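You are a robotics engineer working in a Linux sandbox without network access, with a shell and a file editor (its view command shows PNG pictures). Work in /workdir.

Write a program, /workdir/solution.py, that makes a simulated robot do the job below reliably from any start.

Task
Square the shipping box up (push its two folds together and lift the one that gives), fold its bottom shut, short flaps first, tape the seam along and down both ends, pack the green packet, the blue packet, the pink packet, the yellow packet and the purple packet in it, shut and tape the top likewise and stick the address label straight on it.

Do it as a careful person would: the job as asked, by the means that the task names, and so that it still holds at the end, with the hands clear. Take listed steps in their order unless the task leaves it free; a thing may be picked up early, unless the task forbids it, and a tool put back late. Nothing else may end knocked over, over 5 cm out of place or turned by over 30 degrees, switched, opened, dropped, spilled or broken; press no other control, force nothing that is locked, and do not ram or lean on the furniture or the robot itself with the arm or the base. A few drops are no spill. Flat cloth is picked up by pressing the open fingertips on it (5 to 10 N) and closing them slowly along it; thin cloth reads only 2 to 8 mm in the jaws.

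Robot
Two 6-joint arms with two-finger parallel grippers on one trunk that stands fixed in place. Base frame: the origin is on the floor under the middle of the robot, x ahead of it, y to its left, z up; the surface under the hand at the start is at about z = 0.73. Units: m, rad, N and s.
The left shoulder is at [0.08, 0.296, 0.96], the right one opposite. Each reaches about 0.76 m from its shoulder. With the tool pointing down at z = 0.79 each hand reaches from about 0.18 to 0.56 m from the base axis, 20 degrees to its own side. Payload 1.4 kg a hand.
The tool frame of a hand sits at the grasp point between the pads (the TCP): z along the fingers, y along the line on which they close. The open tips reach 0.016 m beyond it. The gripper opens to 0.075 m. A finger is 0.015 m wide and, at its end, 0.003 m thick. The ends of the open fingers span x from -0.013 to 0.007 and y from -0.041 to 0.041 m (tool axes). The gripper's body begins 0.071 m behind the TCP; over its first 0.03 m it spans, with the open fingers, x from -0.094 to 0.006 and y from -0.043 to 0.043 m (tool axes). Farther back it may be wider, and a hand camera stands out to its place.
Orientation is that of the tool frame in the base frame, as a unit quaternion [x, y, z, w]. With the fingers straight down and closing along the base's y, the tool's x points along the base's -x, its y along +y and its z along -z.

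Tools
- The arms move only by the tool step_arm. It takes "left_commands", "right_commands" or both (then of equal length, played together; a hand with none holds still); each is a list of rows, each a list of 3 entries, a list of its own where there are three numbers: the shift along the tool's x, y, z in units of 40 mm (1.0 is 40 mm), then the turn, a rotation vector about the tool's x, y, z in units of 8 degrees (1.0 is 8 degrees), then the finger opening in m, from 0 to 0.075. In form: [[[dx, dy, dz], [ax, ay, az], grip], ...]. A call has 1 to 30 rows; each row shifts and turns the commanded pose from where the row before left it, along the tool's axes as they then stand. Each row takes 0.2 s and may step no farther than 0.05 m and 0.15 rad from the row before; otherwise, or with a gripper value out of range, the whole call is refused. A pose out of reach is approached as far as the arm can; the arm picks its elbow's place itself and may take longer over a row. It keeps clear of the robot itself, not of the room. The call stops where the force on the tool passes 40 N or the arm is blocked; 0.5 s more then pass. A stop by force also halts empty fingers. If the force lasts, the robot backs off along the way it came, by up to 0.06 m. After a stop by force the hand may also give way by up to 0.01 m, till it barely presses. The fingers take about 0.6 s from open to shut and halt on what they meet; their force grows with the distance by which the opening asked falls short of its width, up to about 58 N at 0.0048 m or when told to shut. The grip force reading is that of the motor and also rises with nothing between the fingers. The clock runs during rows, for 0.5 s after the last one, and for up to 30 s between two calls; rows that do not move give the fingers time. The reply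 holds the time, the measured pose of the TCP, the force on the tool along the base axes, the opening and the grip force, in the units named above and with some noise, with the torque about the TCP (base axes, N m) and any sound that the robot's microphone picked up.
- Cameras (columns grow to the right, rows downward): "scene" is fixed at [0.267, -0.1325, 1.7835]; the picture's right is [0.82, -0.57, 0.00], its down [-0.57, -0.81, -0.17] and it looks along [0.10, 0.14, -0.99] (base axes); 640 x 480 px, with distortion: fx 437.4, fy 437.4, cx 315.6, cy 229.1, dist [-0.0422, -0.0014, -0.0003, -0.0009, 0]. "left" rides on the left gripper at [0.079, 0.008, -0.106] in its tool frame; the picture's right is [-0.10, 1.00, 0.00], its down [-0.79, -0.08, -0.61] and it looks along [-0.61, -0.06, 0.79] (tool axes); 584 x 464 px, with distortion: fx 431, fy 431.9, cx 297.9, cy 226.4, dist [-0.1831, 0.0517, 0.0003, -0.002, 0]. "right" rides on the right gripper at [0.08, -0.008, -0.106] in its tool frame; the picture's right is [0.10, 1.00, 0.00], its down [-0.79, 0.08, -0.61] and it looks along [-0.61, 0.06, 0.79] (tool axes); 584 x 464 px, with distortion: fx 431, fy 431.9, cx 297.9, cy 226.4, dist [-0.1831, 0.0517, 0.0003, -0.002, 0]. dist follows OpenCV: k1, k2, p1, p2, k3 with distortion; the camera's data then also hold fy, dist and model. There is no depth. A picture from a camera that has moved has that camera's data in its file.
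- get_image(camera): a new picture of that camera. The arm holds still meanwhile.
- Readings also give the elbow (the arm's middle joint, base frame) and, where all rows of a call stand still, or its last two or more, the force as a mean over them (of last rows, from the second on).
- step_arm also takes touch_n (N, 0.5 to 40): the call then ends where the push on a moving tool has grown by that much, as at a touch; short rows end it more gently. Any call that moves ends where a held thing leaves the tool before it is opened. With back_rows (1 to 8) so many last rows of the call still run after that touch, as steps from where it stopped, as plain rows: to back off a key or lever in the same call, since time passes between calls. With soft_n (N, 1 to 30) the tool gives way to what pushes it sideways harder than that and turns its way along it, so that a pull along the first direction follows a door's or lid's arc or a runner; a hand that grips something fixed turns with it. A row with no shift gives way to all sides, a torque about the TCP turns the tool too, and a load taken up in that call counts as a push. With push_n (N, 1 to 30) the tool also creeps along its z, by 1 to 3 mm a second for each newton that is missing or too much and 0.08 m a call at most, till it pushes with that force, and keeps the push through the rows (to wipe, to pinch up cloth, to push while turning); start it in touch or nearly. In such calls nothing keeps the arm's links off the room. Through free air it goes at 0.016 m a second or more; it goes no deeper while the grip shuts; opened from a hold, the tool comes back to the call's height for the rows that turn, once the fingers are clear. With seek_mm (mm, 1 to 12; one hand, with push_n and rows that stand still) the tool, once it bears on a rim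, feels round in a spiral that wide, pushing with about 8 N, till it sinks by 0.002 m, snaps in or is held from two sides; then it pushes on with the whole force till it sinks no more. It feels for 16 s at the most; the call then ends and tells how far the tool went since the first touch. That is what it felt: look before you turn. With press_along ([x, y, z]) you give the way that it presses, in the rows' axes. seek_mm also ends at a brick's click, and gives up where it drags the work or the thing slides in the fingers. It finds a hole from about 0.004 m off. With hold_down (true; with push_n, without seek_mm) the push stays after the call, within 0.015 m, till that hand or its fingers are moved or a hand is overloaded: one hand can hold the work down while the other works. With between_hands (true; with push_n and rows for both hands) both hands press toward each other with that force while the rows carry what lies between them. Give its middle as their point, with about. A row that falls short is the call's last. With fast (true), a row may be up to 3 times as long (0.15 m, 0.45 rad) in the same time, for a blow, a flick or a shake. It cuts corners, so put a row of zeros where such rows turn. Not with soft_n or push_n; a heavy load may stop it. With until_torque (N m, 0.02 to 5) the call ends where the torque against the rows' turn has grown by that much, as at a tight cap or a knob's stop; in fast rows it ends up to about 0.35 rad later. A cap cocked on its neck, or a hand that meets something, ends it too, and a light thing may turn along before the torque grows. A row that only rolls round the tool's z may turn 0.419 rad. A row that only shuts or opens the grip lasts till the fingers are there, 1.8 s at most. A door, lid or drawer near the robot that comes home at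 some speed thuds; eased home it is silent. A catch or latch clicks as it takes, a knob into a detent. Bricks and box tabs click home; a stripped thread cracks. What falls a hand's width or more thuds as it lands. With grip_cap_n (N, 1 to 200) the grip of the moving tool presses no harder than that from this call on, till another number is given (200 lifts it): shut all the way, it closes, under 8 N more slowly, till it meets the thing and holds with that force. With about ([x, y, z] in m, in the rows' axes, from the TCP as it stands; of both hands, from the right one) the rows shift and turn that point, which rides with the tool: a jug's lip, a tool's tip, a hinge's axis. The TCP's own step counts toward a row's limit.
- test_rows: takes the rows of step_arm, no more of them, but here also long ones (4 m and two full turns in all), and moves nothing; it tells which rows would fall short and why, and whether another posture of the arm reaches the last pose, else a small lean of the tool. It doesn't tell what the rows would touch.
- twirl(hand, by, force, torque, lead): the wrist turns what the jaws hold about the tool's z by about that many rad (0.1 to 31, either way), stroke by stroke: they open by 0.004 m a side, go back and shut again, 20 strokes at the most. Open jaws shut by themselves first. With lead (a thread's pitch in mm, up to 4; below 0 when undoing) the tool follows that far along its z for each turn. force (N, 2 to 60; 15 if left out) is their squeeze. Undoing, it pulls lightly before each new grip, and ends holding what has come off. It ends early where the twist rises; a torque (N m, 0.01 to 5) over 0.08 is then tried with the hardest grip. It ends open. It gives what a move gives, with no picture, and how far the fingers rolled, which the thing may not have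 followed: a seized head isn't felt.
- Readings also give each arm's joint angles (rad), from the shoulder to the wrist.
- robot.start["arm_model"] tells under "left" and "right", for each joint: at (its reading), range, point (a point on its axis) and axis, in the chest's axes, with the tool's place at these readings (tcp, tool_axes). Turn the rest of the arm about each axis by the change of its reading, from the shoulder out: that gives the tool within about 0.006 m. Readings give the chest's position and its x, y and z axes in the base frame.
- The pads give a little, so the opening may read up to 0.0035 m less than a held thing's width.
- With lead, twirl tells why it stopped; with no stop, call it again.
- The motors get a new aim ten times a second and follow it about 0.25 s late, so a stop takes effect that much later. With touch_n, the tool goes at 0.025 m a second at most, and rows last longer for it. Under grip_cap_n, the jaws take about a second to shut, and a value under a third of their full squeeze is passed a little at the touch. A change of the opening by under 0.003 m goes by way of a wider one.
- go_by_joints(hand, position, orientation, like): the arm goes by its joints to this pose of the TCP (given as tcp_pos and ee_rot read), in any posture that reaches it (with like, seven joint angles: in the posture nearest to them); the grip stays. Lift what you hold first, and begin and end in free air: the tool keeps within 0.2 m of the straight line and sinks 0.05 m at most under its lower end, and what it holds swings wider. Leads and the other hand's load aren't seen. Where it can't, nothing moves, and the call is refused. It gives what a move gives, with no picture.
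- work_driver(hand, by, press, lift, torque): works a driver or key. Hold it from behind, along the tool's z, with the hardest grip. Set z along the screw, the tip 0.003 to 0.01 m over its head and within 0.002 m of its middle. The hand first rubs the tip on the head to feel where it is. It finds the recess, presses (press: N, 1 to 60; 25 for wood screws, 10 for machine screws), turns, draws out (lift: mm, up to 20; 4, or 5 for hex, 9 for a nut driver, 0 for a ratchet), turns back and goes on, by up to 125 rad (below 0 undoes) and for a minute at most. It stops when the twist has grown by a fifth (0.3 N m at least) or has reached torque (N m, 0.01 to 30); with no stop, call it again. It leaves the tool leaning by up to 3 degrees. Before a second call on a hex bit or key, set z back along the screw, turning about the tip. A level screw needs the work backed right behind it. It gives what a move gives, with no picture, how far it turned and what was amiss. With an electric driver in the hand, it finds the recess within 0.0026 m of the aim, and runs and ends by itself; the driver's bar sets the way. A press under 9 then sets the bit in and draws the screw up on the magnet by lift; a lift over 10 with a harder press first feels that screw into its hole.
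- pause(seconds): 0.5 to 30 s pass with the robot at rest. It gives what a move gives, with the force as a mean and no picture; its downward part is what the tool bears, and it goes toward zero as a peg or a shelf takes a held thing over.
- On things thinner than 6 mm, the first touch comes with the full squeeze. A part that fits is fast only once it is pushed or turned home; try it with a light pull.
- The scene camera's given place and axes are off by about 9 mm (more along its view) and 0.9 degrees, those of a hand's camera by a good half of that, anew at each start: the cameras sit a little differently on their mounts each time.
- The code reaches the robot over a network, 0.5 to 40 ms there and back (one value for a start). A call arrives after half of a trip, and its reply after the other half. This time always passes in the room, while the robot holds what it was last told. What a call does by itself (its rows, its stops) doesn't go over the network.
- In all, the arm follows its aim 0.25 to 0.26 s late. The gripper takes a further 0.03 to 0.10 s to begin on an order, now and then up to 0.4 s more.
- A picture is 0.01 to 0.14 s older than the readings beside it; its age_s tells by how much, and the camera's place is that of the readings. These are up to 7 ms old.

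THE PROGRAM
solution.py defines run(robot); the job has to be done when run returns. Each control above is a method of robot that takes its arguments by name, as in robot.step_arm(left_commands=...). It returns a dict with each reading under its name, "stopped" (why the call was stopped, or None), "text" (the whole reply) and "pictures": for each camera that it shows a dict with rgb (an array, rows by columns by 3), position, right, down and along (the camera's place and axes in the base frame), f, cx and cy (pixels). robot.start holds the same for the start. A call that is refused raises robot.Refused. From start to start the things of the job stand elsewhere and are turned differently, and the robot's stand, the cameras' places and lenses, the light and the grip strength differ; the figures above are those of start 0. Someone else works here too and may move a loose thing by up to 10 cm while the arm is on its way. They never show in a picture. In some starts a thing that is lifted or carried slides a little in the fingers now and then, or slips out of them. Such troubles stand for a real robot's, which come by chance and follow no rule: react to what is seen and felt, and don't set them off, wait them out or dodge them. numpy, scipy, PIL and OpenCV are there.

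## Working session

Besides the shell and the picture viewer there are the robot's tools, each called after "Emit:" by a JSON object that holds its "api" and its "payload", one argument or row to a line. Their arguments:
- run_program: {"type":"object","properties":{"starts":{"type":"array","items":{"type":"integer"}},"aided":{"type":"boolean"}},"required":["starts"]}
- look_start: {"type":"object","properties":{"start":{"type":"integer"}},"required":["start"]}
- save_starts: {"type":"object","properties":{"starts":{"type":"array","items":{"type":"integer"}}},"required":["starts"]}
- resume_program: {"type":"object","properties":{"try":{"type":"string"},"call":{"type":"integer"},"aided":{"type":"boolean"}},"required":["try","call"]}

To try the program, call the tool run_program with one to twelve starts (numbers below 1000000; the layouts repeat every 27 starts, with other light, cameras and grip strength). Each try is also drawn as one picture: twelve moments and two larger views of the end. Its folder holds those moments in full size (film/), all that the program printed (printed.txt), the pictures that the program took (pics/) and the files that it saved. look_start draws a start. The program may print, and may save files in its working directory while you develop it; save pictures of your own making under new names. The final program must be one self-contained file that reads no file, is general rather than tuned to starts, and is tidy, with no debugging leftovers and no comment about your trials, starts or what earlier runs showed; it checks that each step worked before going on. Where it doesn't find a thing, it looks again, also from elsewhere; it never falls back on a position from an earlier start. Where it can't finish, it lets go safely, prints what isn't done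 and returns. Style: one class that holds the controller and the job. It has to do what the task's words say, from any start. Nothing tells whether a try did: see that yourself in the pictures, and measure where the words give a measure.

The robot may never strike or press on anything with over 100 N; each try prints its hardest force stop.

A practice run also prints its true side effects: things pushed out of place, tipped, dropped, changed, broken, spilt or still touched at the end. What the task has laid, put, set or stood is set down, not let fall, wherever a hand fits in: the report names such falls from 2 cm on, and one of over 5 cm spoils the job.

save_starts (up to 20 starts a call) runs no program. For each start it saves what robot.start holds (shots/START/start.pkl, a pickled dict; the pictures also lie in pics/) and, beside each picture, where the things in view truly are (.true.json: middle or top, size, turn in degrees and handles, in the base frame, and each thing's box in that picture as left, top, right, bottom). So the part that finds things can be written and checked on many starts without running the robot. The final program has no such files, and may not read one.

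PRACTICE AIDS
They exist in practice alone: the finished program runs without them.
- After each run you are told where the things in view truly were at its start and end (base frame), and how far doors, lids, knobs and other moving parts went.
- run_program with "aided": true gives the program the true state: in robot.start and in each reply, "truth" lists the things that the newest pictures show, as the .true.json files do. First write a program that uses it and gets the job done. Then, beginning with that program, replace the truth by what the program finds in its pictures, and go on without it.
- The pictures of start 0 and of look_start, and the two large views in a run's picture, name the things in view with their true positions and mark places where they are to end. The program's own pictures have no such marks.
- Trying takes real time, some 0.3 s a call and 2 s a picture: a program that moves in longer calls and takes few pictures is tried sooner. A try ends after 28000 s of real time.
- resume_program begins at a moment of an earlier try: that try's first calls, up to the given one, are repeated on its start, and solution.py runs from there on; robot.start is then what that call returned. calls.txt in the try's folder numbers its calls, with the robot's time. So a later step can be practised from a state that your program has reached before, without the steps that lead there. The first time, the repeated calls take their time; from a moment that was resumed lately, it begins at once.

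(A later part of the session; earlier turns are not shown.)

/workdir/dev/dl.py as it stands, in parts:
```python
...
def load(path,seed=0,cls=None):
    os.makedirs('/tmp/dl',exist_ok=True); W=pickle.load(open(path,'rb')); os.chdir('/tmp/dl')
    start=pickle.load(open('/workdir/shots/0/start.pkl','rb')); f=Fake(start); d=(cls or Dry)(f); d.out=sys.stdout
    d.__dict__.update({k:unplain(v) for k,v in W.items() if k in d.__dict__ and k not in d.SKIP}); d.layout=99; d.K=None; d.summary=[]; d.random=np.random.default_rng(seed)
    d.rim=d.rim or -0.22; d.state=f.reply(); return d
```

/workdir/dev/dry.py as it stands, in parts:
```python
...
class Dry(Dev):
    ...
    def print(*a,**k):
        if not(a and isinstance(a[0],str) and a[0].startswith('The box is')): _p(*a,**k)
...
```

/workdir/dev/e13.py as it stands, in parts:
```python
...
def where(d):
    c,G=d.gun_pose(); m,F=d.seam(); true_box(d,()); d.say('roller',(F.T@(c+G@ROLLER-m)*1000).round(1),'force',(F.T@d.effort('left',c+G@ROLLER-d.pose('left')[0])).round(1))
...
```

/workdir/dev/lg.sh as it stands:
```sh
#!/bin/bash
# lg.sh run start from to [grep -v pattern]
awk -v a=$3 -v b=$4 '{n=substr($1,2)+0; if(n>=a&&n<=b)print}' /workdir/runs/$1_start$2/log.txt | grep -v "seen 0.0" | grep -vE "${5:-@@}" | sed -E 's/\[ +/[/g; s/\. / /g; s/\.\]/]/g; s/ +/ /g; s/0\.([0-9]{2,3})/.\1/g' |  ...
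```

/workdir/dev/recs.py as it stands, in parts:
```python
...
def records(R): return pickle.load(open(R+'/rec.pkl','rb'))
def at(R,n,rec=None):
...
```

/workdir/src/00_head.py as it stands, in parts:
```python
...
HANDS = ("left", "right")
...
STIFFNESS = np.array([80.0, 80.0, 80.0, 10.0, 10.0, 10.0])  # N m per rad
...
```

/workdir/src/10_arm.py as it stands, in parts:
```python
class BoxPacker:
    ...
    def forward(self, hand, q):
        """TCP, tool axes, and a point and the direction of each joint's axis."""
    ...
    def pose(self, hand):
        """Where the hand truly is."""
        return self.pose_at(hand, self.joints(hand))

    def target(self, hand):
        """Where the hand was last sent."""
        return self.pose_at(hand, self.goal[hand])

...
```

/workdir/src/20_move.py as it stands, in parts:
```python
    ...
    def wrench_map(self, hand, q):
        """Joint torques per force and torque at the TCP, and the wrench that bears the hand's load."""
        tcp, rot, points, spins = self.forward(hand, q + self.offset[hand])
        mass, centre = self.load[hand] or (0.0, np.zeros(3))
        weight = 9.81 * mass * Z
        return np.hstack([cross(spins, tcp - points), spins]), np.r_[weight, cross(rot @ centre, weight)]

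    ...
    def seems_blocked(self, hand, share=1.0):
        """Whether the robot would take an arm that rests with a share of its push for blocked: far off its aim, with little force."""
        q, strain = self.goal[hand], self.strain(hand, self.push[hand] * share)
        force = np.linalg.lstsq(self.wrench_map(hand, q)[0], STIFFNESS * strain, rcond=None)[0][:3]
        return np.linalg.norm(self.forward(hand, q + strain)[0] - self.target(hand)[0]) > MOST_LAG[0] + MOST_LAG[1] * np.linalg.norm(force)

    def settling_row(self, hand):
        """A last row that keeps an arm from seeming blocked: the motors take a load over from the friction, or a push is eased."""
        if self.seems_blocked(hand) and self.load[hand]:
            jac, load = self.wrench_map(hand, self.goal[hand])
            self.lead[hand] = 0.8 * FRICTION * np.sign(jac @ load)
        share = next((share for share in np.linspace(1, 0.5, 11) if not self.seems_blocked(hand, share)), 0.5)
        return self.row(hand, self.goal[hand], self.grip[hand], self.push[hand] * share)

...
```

```bash
cd /workdir && cat > /tmp/g.py <<'E'
exec(open('/workdir/dev/recs.py').read())
import re,collections
def nums(d,h):
    q,strain=d.goal[h],d.strain(h,d.push[h]); f=np.linalg.lstsq(d.wrench_map(h,q)[0],STIFFNESS*strain,rcond=None)[0][:3]
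    return '%.0fmm F%s'%(1000*np.linalg.norm(d.forward(h,q+strain)[0]-d.target(h)[0]),f.round(0))
for R,lo,hi in (('runs/060_start118',170,220),('runs/060_start109',165,190),('runs/060_start128',86,110),('runs/060_start125',100,500)):
    rec=records(R); d=at(R,rec[-1]['n'],rec); where={}
    for l in open(R+'/log.txt'):
        m=re.match(r'#(\d+)   (\w+) ',l)
        if m: where[int(m[1])]=m[2]
    for r in rec:
        if r['name']!='step_arm' or not lo<=r['n']<=hi: continue
        for k in('goal','lead','push','load','aim'): setattr(d,k,copy.deepcopy(r['snap'][k]))
        d.state=r['reply']; bl='blocked' in (r['reply']['stopped'] or '')
        for h in HANDS:
            if h+'_commands' in r['kw']:
                real=np.linalg.norm(d.forward(h,d.aim[h])[0]-d.pose(h)[0])
                if real>0.052 and (d.load[h] or '128' in R) and ('125' not in R or d.seems_blocked(h)):
                    a=nums(d,h); d.settling_row(h); print(R[-3:],r['n'],where.get(r['n']),h[0],'real %.0f'%(real*1000),r['reply'][h+'_ft_force'],'B'*bl,'| model',a,'->',nums(d,h))
E
python3 /tmp/g.py | sed -E 's/\[ +/[/g; s/\. / /g; s/\.\]/]/g; s/ +/ /g'
```

```text
118 183 take_gun l real 71 [5.0, 5.8, -6.9] | model 70mm F[4 6 8] -> 70mm F[4 6 8]
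118 184 travel l real 52 [4.5, -1.4, 1.9] | model 57mm F[-6 1 -3] -> 57mm F[-6 1 -3]
118 185 travel l real 71 [1.3, -2.3, -0.1] | model 76mm F[-5 3 -1] -> 85mm F[1 2 7]
118 188 tape_seam l real 94 [0.4, -0.3, -1.2] B | model 70mm F[-2 -2 0] -> 85mm F[1 2 8]
118 189 recover l real 70 [0.1, 0.4, -0.6] | model 72mm F[-0 0 5] -> 82mm F[1 2 8]
118 190 back_off l real 80 [-0.9, -1.6, -8.7] | model 78mm F[1 4 9] -> 78mm F[1 4 9]
118 194 travel l real 58 [-3.7, -2.9, -4.9] | model 59mm F[9 8 9] -> 59mm F[9 8 9]
118 195 travel l real 57 [-5.4, -6.0, -4.5] | model 58mm F[13 15 7] -> 58mm F[13 15 7]
118 196 lay_gun l real 54 [1.6, 0.2, -2.4] | model 54mm F[-5 -4 2] -> 54mm F[-5 -4 2]
118 197 lay_gun l real 53 [-4.3, -3.6, 0.7] | model 55mm F[-5 -4 2] -> 55mm F[-5 -4 2]
118 212 take_gun l real 70 [-2.5, -1.9, -6.6] | model 71mm F[5 5 8] -> 71mm F[5 5 8]
118 213 travel l real 62 [2.7, -0.6, -0.1] | model 65mm F[-5 0 -3] -> 65mm F[-5 0 -3]
118 214 travel l real 72 [0.6, 1.7, -4.4] | model 80mm F[1 -6 10] -> 80mm F[1 -6 10]
118 217 tape_seam l real 92 [0.3, -0.3, -1.8] B | model 70mm F[-2 -1 0] -> 85mm F[1 2 8]
118 218 recover l real 69 [-0.1, 0.1, -1.8] | model 72mm F[0 -0 5] -> 82mm F[1 2 8]
118 219 back_off l real 82 [0.2, -2.5, -7.4] | model 78mm F[1 4 9] -> 78mm F[1 4 9]
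109 176 take_gun l real 79 [-1.3, -3.1, -6.8] | model 75mm F[2 4 8] -> 75mm F[2 4 8]
109 177 travel l real 85 [-0.2, 0.0, -1.5] B | model 67mm F[-3 -3 -6] -> 67mm F[-3 -3 -6]
109 181 travel l real 101 [0.5, 0.0, -1.8] B | model 75mm F[-1 -3 1] -> 91mm F[1 2 7]
109 185 travel l real 110 [1.6, -0.4, -0.7] B | model 94mm F[-3 1 8] -> 91mm F[1 2 7]
109 186 recover l real 78 [0.3, 3.1, -5.9] | model 78mm F[-0 -0 5] -> 86mm F[0 2 7]
109 187 back_off l real 89 [0.3, 1.6, -8.9] | model 82mm F[-3 1 8] -> 82mm F[-3 1 8]
128 87 pop_open r real 65 [-2.3, -6.6, 1.6] | model 70mm F[6 10 -3] -> 70mm F[6 10 -3]
128 88 pop_open r real 88 [-1.7, -6.4, -5.6] | model 88mm F[2 9 4] -> 88mm F[2 9 4]
128 89 pop_open l real 69 [-0.1, 1.0, 0.8] B | model 65mm F[3 -11 3] -> 65mm F[3 -11 3]
128 89 pop_open r real 124 [0.2, -1.0, -1.1] B | model 118mm F[3 14 4] -> 93mm F[2 10 4]
128 105 pop_open r real 66 [-4.1, -7.2, 2.5] | model 69mm F[6 10 -3] -> 69mm F[6 10 -3]
128 106 pop_open r real 88 [-1.5, -6.9, -3.4] | model 88mm F[2 9 4] -> 88mm F[2 9 4]
128 107 pop_open l real 67 [-0.4, -0.1, 0.2] B | model 65mm F[3 -11 3] -> 65mm F[3 -11 3]
128 107 pop_open r real 124 [-0.1, 0.0, 0.5] B | model 118mm F[3 14 4] -> 93mm F[2 10 4]
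125 148 tape_seam l real 59 [-1.1, -0.1, -0.2] | model 63mm F[-3 1 0] -> 77mm F[0 2 8]
```

```bash
cd /workdir && cat src/45_square*; W=220 dev/lg.sh 060 128 83 125 'see |travel' | cut -c1-230
```

```text
    # ---------------------------------------------------------------- squaring

    @staticmethod
    def fold_frame(box):
        """The point on the table under the lying box's left fold, and axes that run ahead, to the left and up."""
        frame = about(Z, heading(box.rot[:, 0]) - 90)
        return np.r_[box.centre[:2], TABLE] + frame @ Y * (LENGTH + WIDTH * np.cos(np.radians(box.skew))) / 2, frame

    def on_folds(self, box, skew, tilt, force=0.0, out=0.0, lifts=(0.0045, 0.0045), down=0.0):
        """Waypoints for shut fingertips that push the two folds together, with the box so skewed and its front wall so tilted.

        As it opens, the box is drawn toward the middle, where the right arm can follow it.
        """
        origin, frame = self.fold_frame(box)
        left = LENGTH * np.array([0, np.cos(np.radians(tilt)), np.sin(np.radians(tilt))])
        right = WIDTH * np.array([0, -np.cos(np.radians(skew - tilt)), np.sin(np.radians(skew - tilt))])
        drawn = np.clip(origin[1] - 0.3, 0, 0.115) * np.clip((skew - max(30, box.skew)) / 60, 0, 1)
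        hinge, apart, opened = origin - frame @ Y * (LENGTH + drawn), unit(left - right), np.clip((skew - 20) / 100, 0, 1.1)
        return dict(left=touch(hinge + frame @ (left + apart * [1, 1, 0] * out + Z * lifts[0]),
                               frame @ leaning(10, -27 - 13 * opened, 15), 0.0, -frame @ apart * force - Z * down),
                    right=touch(hinge + frame @ (right - apart * out + Z * lifts[1]),
                                frame @ leaning(24 - 4 * opened, 29 + opened, -18), 0.0, frame @ apart * force - Z * down))

    def plan_square(self, box, but=()):
        """How well both arms can follow the folds of a lying box."""
        ways, skew = partial(self.on_folds, box), box.skew * (box.skew > 20)
        steps = [ways(skew, 0, 0, 0.02 if skew else 0.012, (0.03, 0.03)), ways(skew, 0), ways(max(skew, 38), 14), ways(75, 19),
                 ways(135, 33), ways(88, 0.7, 0, 0.035)]
        scenes = [self.blocks(but=["box", *but])] * len(steps)
        return {hand: Choice(*self.rate(hand, [step[hand] for step in steps], scenes), None) for hand in HANDS}

    def lay_out(self):
        """Bring the flat box to where it can be squared, with the gun out of the way."""
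        def states(x, y, yaw):
            return self.slid(x, y, yaw + 90 - heading(self.box.rot[:, 0]))

        def room(*values):
            way = states(*values)
            squared = self.lying_box(*way[-1].centre[:2], values[2], 90)
            return min(self.box_room(way, ["gun"]), self.box_room([squared], ["gun"]),
                       *(choice.score for choice in self.plan_square(way[-1], ["gun"]).values()))

        low, high = np.array([0.31, 0.13, -15]), np.array([0.44, 0.29, 15])
        for lenience in (0.25, 0.35, 0.45):
            here = (*self.box.centre[:2], heading(self.box.rot[:, 0]) - 90)
            values = self.best_of(lambda floor, *values: (room(*values), None, None), low, high, (0.385, 0.2, 0), 200,
                                  cost=[0.3, 0.6, 0.3] / (high - low)).values
            stay = room(*here) > min(room(*values), 0.9) - lenience and np.all((low - 0.015 < here) & (here < high + 0.015))
            way = states(*(here if stay else values))
            self.stow_gun(max(self.fold_frame(box)[0][1] for box in way) + 0.08)
            if stay:
                return
            self.slide_flat(way)

    def slide_flat(self, states):
        """Press on the flat box with both hands and draw it over the table."""
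        start, end = self.fold_frame(states[0]), self.fold_frame(states[-1])

        def route(x, y, *angles):
            draw = unit(end[0] - start[0] + (end[1] - start[1]) @ [x, y, 0] + 1e-9) * 2.2 - Z * 3.5
            return [touch(origin + frame @ [x, y, z], frame @ leaning(*angles), 0.0, push) for (origin, frame), z, push in (
                (start, 0.04, 0 * Z), (start, 0.018, 0 * Z), (start, 0.009, -3.5 * Z), (start, 0.009, draw), (end, 0.009, draw),
                (end, 0.009, -2 * Z), (end, 0.04, 0 * Z))]

        scenes, cost = [self.blocks(but=["box"])] * 7, np.array([2, 2, 0, 0, 0])
        choices = dict(left=self.choose("left", route, [-0.09, -0.1, 0, -20, -40], [0.0, -0.03, 40, 30, 40], scenes,
                                        first=[-0.03, -0.04, 15, 0, 0], cost=cost),
                       right=self.choose("right", route, [-0.09, -0.37, 0, -20, -40], [0.0, -0.24, 40, 30, 40], scenes,
                                         first=[-0.03, -0.28, 15, 20, 0], cost=cost))
        self.approach("box", **choices)
        self.box, self.maybe = states[-1], []
        for part, speed in ((slice(1, 2), 0.08), (slice(2, 3), 0.02), (slice(3, None), 0.05)):
            self.move(speed, **{hand: choice.route[part] for hand, choice in choices.items()})
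        self.take_stock()

    def span(self):
        return np.linalg.norm(self.tips("left") - self.tips("right"))

    def pop_open(self, ways, height):
        """Push the flat box's folds together and lift them till the walls give. The right fingertip goes so high on its fold."""
        self.move_both(0.02, [ways(0, 0, 0, 0.012, (0.002, 0.002), 2)])
        level = np.array([self.tips(hand)[2] for hand in HANDS]) - TABLE + [0.0, height]
        lifted = partial(ways, 0, 0, out=0.003, lifts=level + [0.03, 0.026])
        self.move_both(0.02, [ways(0, 0, 0, 0.012, level + 0.001), ways(0, 0, 1, 0.003, level), ways(0, 0, 5, 0.003, level)])
        for speed, force in ((0.04, 7), (0.1, 12)):
            if self.span() > 0.395:
                self.move_both(speed, [lifted(force)])
        before = self.span()
        if before > 0.395:
            self.move_both(0.06, [lifted(27)] * 2 + [ways(27, 11, 22), ways(38, 14, 11)])
            if 0.33 < self.span() < before - 0.008:
                return True
            if self.span() > 0.33:
                self.move_both(0.06, [ways(0, 0, 5, 0.003, level + 0.01), ways(0, 0, 2, 0.003, level + 0.001), ways(0, 0, 0, 0.014, level + 0.003)])
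        self.move_both(0.08, [ways(0, 0, 0, 0.014, (0.04, 0.04))])
        return False

    def open_box(self, height):
        """Open the box far beyond square and hold it there till the creases have set, so that it springs back to square."""
        self.approach("box", **self.plan_square(self.box))
        box, ways = self.box, partial(self.on_folds, self.box)
        self.maybe = [self.lying_box(*np.mean([way.place[:2] for way in ways(skew, 0).values()], 0), heading(box.rot[:, 0]) - 90, skew)
                      for skew in (2, 30, 50, 70, 110, 90)]
        if box.skew > 20:
            self.move_both(0.04, [ways(box.skew, 0, 0, 0.015), ways(box.skew, 0, 3), ways(box.skew + 5, 10, 4)])
        elif not self.pop_open(ways, height):
            return
        self.move_both(0.09, [ways(*step) for step in ((55, 16, 6), (75, 19, 4), (95, 23, 3), (115, 28, 3), (135, 33, 4))
                              if step[0] > box.skew + 10])
        self.state = self.robot.pause(seconds=8)
        self.move_both(0.09, [ways(120, 26, 2), ways(108, 17, 1.5), ways(96, 6, 1), ways(90, 0.7, 0.3), ways(88, 0.7, 0, 0.035),
                              ways(88, 0.7, 0, 0.035, (0.025, 0.025))])
        self.box = self.maybe[-1]

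    def square(self):
        """Square the box up; it ends lying on its front wall. From above alone, its skew can't be told from its place."""
        self.take_stock(closely=bool(self.maybe))
        for height in (0.006, 0.0075, 0.0045, 0.006):
            if self.box.skew > 82 or abs(self.box.rot[2, 2]) > 0.5:
                return
            if self.box.skew < 20:
                self.lay_out()
            self.open_box(height)
            self.take_stock(closely=True)
        self.check(self.box.skew > 82, "the box doesn't stay square")
#86 pop_open 148.2 |l [.433 .416 .745] e[-2 0 0] 0.2d F[0 -0 -2] g0.0/27 |r [.381 -.034 .744] e[-10 -4 0] 1.8d F[2 3 -6] g0.0/40 
#86 T box [.418 .194 .737] d[1 1 0] rot[0 -0 -0] skew 2 0 0 0 0
#87 pop_open 150.5 |l [.435 .406 .747] e[0 -1 1] 0.9d F[-1 -5 -1] g0.0/27 |r [.391 -.017 .753] e[-1 3 3] 0.5d F[1 5 -1] g0.0/40 
#87 T box [.418 .194 .737] d[1 1 0] rot[1 -0 0] skew 2 0 0 0 0
#88 pop_open 151.8 |l [.435 .403 .774] e[1 -4 -1] 0.8d F[-1 -6 1] g0.0/27 |r [.391 -.019 .774] e[-1 2 -2] 0.7d F[-0 5 3] g0.0/40 
#88 T box [.418 .191 .759] d[1 -2 23] rot[2 9 -0] skew 2 0 0 0 0
#89 pop_open 153.5 |l [.439 .409 .775] e[5 2 -0] 1.3d F[-1 -12 2] g0.0/27 |r [.389 -.024 .771] e[-3 -3 -5] 2.3d F[-0 11 5] g0.0/41 stopped in row 3 (right hand): the arm was blocked; the commanded pose is now the measure
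#89 T box [.416 .192 .737] d[-1 -0 1] rot[0 -0 -0] skew 2 0 0 0 0
#89 SETBACK stopped in row 3 (right hand): the arm was blocked; the commanded pose is now the measured one heed_stop < send < move < move_both < pop_open < open_box < square < stand_on_top
#89 RECOVER True False
#90 recover 155.3 |l [.437 .406 .777] e[-2 -3 2] 1.0d F[0 0 -1] g19.8/0 |r [.391 -.02 .773] e[2 4 2] 1.4d F[0 -0 -1] g20.4/0 
#90 T box [.416 .192 .737] d[-1 -0 1] rot[0 -0 -0] skew 2 0 0 0 0
#91 back_off 156.6 |l [.435 .414 .811] e[-1 -5 1] 1.9d F[0 1 -0] g19.8/0 
#91 T box [.416 .192 .737] d[-1 -0 1] rot[0 -0 -0] skew 2 0 0 0 0
#92 back_off 157.9 |r [.381 -.029 .807] e[1 3 3] 1.9d F[0 -1 -2] g20.4/0 
#92 T box [.416 .192 .737] d[-1 -0 1] rot[0 -0 -0] skew 2 0 0 0 0
#100 T box [.416 .192 .737] d[1 1 0] rot[-0 -0 -0] skew 2 0 0 -0 0 gr[97 -288 9] 30/0 bl[-27 -279 8] 66/0 pi[-126 -259 5] 5/0
#100 APPROACH open_box box left 1.50 right 1.50 
#104 pop_open 187.1 |l [.433 .415 .745] e[-2 1 0] 0.4d F[0 -0 -2] g0.1/40 |r [.379 -.035 .744] e[-10 -4 -1] 2.0d F[2 3 -6] g0.0/40 
#104 T box [.416 .192 .737] d[1 1 0] rot[0 -0 -0] skew 2 0 0 -0 0
#105 pop_open 189.4 |l [.433 .404 .746] e[-1 -1 1] 0.3d F[-1 -5 -1] g0.1/40 |r [.39 -.019 .751] e[0 3 2] 0.5d F[1 5 -1] g0.0/40 
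#105 T box [.416 .192 .737] d[1 1 0] rot[0 -0 -0] skew 2 0 0 -0 0
#106 pop_open 190.8 |l [.434 .402 .773] e[1 -3 -2] 0.3d F[-1 -6 2] g0.1/40 |r [.39 -.02 .774] e[-0 2 -1] 0.1d F[-0 5 2] g0.0/40 
#106 T box [.417 .19 .76 ] d[2 -1 23] rot[2 10 -0] skew 2 0 0 -0 0
#107 pop_open 192.4 |l [.436 .407 .774] e[2 1 -1] 1.3d F[-1 -12 2] g0.1/40 |r [.386 -.025 .77 ] e[-3 -3 -6] 1.7d F[0 11 4] g0.0/40 stopped in row 3 (right hand): the arm was blocked; the commanded pose is now the measure
#107 T box [.416 .191 .737] d[0 -1 1] rot[0 -0 -1] skew 2 1 -0 -0 0
#107 SETBACK stopped in row 3 (right hand): the arm was blocked; the commanded pose is now the measured one heed_stop < send < move < move_both < pop_open < open_box < square < stand_on_top
#107 RECOVER True False
#108 recover 194.1 |l [.435 .405 .775] e[-1 -2 1] 0.8d F[0 0 -1] g19.9/0 |r [.389 -.023 .772] e[3 2 2] 1.2d F[0 0 -2] g20.3/0 
#108 T box [.416 .191 .737] d[0 -1 1] rot[0 -0 -1] skew 2 1 -0 -0 0
#109 back_off 195.4 |l [.431 .414 .81 ] e[-3 -3 1] 1.5d F[1 1 -1] g19.9/0 
#109 T box [.416 .191 .737] d[0 -1 1] rot[0 -0 -1] skew 2 1 -0 -0 0
#110 back_off 196.8 |r [.379 -.031 .805] e[1 2 2] 1.3d F[0 -0 -2] g20.3/0 
#110 T box [.416 .191 .737] d[0 -1 1] rot[0 -0 -1] skew 2 1 -0 -0 0
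#118 T box [.416 .191 .737] d[1 1 0] rot[-0 -0 -0] skew 2 1 -0 -0 0 gr[101 -288 9] 31/0 bl[-23 -279 8] 67/0 pi[-122 -260 5] 6/0
#118 APPROACH open_box box left 1.50 right 1.50 
#122 pop_open 226.0 |l [.434 .413 .745] e[-1 0 0] 0.4d F[0 -0 -2] g0.0/40 |r [.377 -.038 .744] e[-10 -5 0] 1.9d F[3 4 -8] g0.0/40 
#122 T box [.416 .19 .737] d[1 1 0] rot[0 -0 -0] skew 2 1 -0 -0 0
#123 pop_open 228.3 |l [.434 .403 .747] e[-1 -0 1] 0.5d F[-1 -5 -1] g0.0/39 |r [.388 -.021 .751] e[1 3 1] 0.3d F[0 5 0] g0.0/40 
#123 T box [.416 .191 .737] d[1 1 1] rot[0 0 -0] skew 2 0 -0 -0 0
#124 pop_open 229.7 |l [.437 .401 .775] e[2 -2 -1] 0.4d F[-1 -6 1] g0.0/40 |r [.39 -.021 .776] e[3 3 0] 0.8d F[-1 5 3] g0.0/40 
#124 T box [.418 .19 .761] d[3 0 24] rot[2 10 -0] skew 2 0 -0 -0 0
#125 pop_open 230.8 |l [.437 0.4 .777] e[2 -4 2] 0.6d F[-1 -11 1] g0.0/40 |r [.39 -.019 .777] e[3 4 1] 1.1d F[-1 9 4] g0.0/40 
#125 T box [.418 .19 .762] d[3 0 26] rot[2 11 -0] skew 2 0 -0 -0 0
```

```bash
cd /workdir && for r in runs/060_* runs/057_*; do echo -n "$(basename $r | cut -c1-3,10-): "; awk '/APPROACH fold_short/{s=$6"/"; f=1; n=0; printf "| "} f&&/  T box/{n++; match($0,/skew [0-9]+ [-0-9]+ [-0-9]+/); t=substr($0,RSTART+8,RLENGTH-8); printf "(%s)",t; if(n>=5)f=0} f&&/bend/{printf " b%s ",$4}' $r/log.txt | cut -c1-230; echo; done | grep -v '^$'
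```

```text
060109: | (151 146) b143  b143 (152 147)(92 89)(92 89)(92 89)
060112: | (146 146) b141  b141 (146 146)(89 89)(89 89)(89 89)| (135 147) b142  b131 (135 147)(82 89)(82 89)(82 89)
060114: | (154 144) b144  b141 (154 144)(94 88)(94 88)(94 88)| (144 149) b143  b139 (145 150)(88 91)(88 91)(88 91)
060116: | (150 143) b143  b141 (151 143)(92 87)(92 87)(92 87)| (145 149) b144  b138 (146 150)(88 91)(88 91)(88 91)
060117: | (149 144) b143  b139 (150 146)(91 88)(91 88)(91 88)| (42 -0) b159  b160 (43 -0)(26 1)(26 1)(26 1)
060118: | (0 0)(0 0)(0 0)(0 0)| (150 139) b143  b139 (152 140)(92 85)(92 85)(92 85)
060119: | (146 146) b140  b141 (146 147)(89 89)(89 89)(89 89)| (1 2)(2 2)(2 1)(1 1)(1 1)| (1 2)(2 2)(2 2)(2 1)(2 1)| (1 2)(2 2)(2 1)(1 1)(1 1)| (1 2)(2 2)(2 2)(2 2)(2 2)| (1 2)(2 2)(2 1)(2 1)(2 1)| (2 2)(2 2)(1 1)(1 1)(1 1)| (1 2)(2 2)(2 
060120: | (150 146) b144  b142 (151 146)(92 89)(92 89)(92 89)| (147 147) b143  b140 (148 149)(90 90)(90 90)(90 90)
060125: | (149 146) b142  b141 (149 146)(91 88)(91 88)(91 88)| (146 147) b141  b140 (147 147)(89 89)(89 89)(89 89)
060128: | (147 148) b145  b141 (148 149)(90 90)(90 90)(90 90)| (3 1)(3 1)(3 1)(1 1)(1 1)| (1 1)(1 1)(1 1)(1 1)| (2 1)(3 1)(3 1)(1 1)(1 1)| (1 1)(1 1)(1 1)(1 1)| (1 1)(1 1)(1 1)(1 1)| (1 1)(1 1)(1 1)(1 1)| (3 1)(3 1)(3 1)(2 1)(1 1)
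060130: | (148 143) b141  b140 (148 144)(90 88)(90 88)(90 88)
060132: | (149 153) b144  b146 (150 155)(91 94)(91 94)(91 94)
0571: | (150 145) b142  b143 (151 146)(92 88)(92 88)(92 88)
05710: | (152 141) b142  b141 (153 142)(93 86)(93 86)(93 86)
05713: | (148 146) b143  b142 (148 147)(90 89)(90 89)(90 89)| (147 149) b143  b141 (148 150)(90 91)(90 91)(90 91)
05717: | (149 149) b141  b145 (149 149)(91 91)(91 91)(91 91)| (149 148) b142  b142 (150 150)(91 91)(91 91)(91 91)
0572: | (149 148) b143  b145 (150 150)(91 91)(91 91)(91 91)| (147 146) b142  b141 (148 147)(90 89)(90 89)(90 89)
05720: | (147 146) b143  b140 (147 147)(90 89)(90 89)(90 89)
05722: | (148 147) b141  b143 (149 147)(90 90)(90 90)(90 90)
05724: | (47 10)(52 11)(36 10)(36 9)(26 9)| (34 30) b148  b160 (34 30)(27 16)(20 16)(20 16)
```

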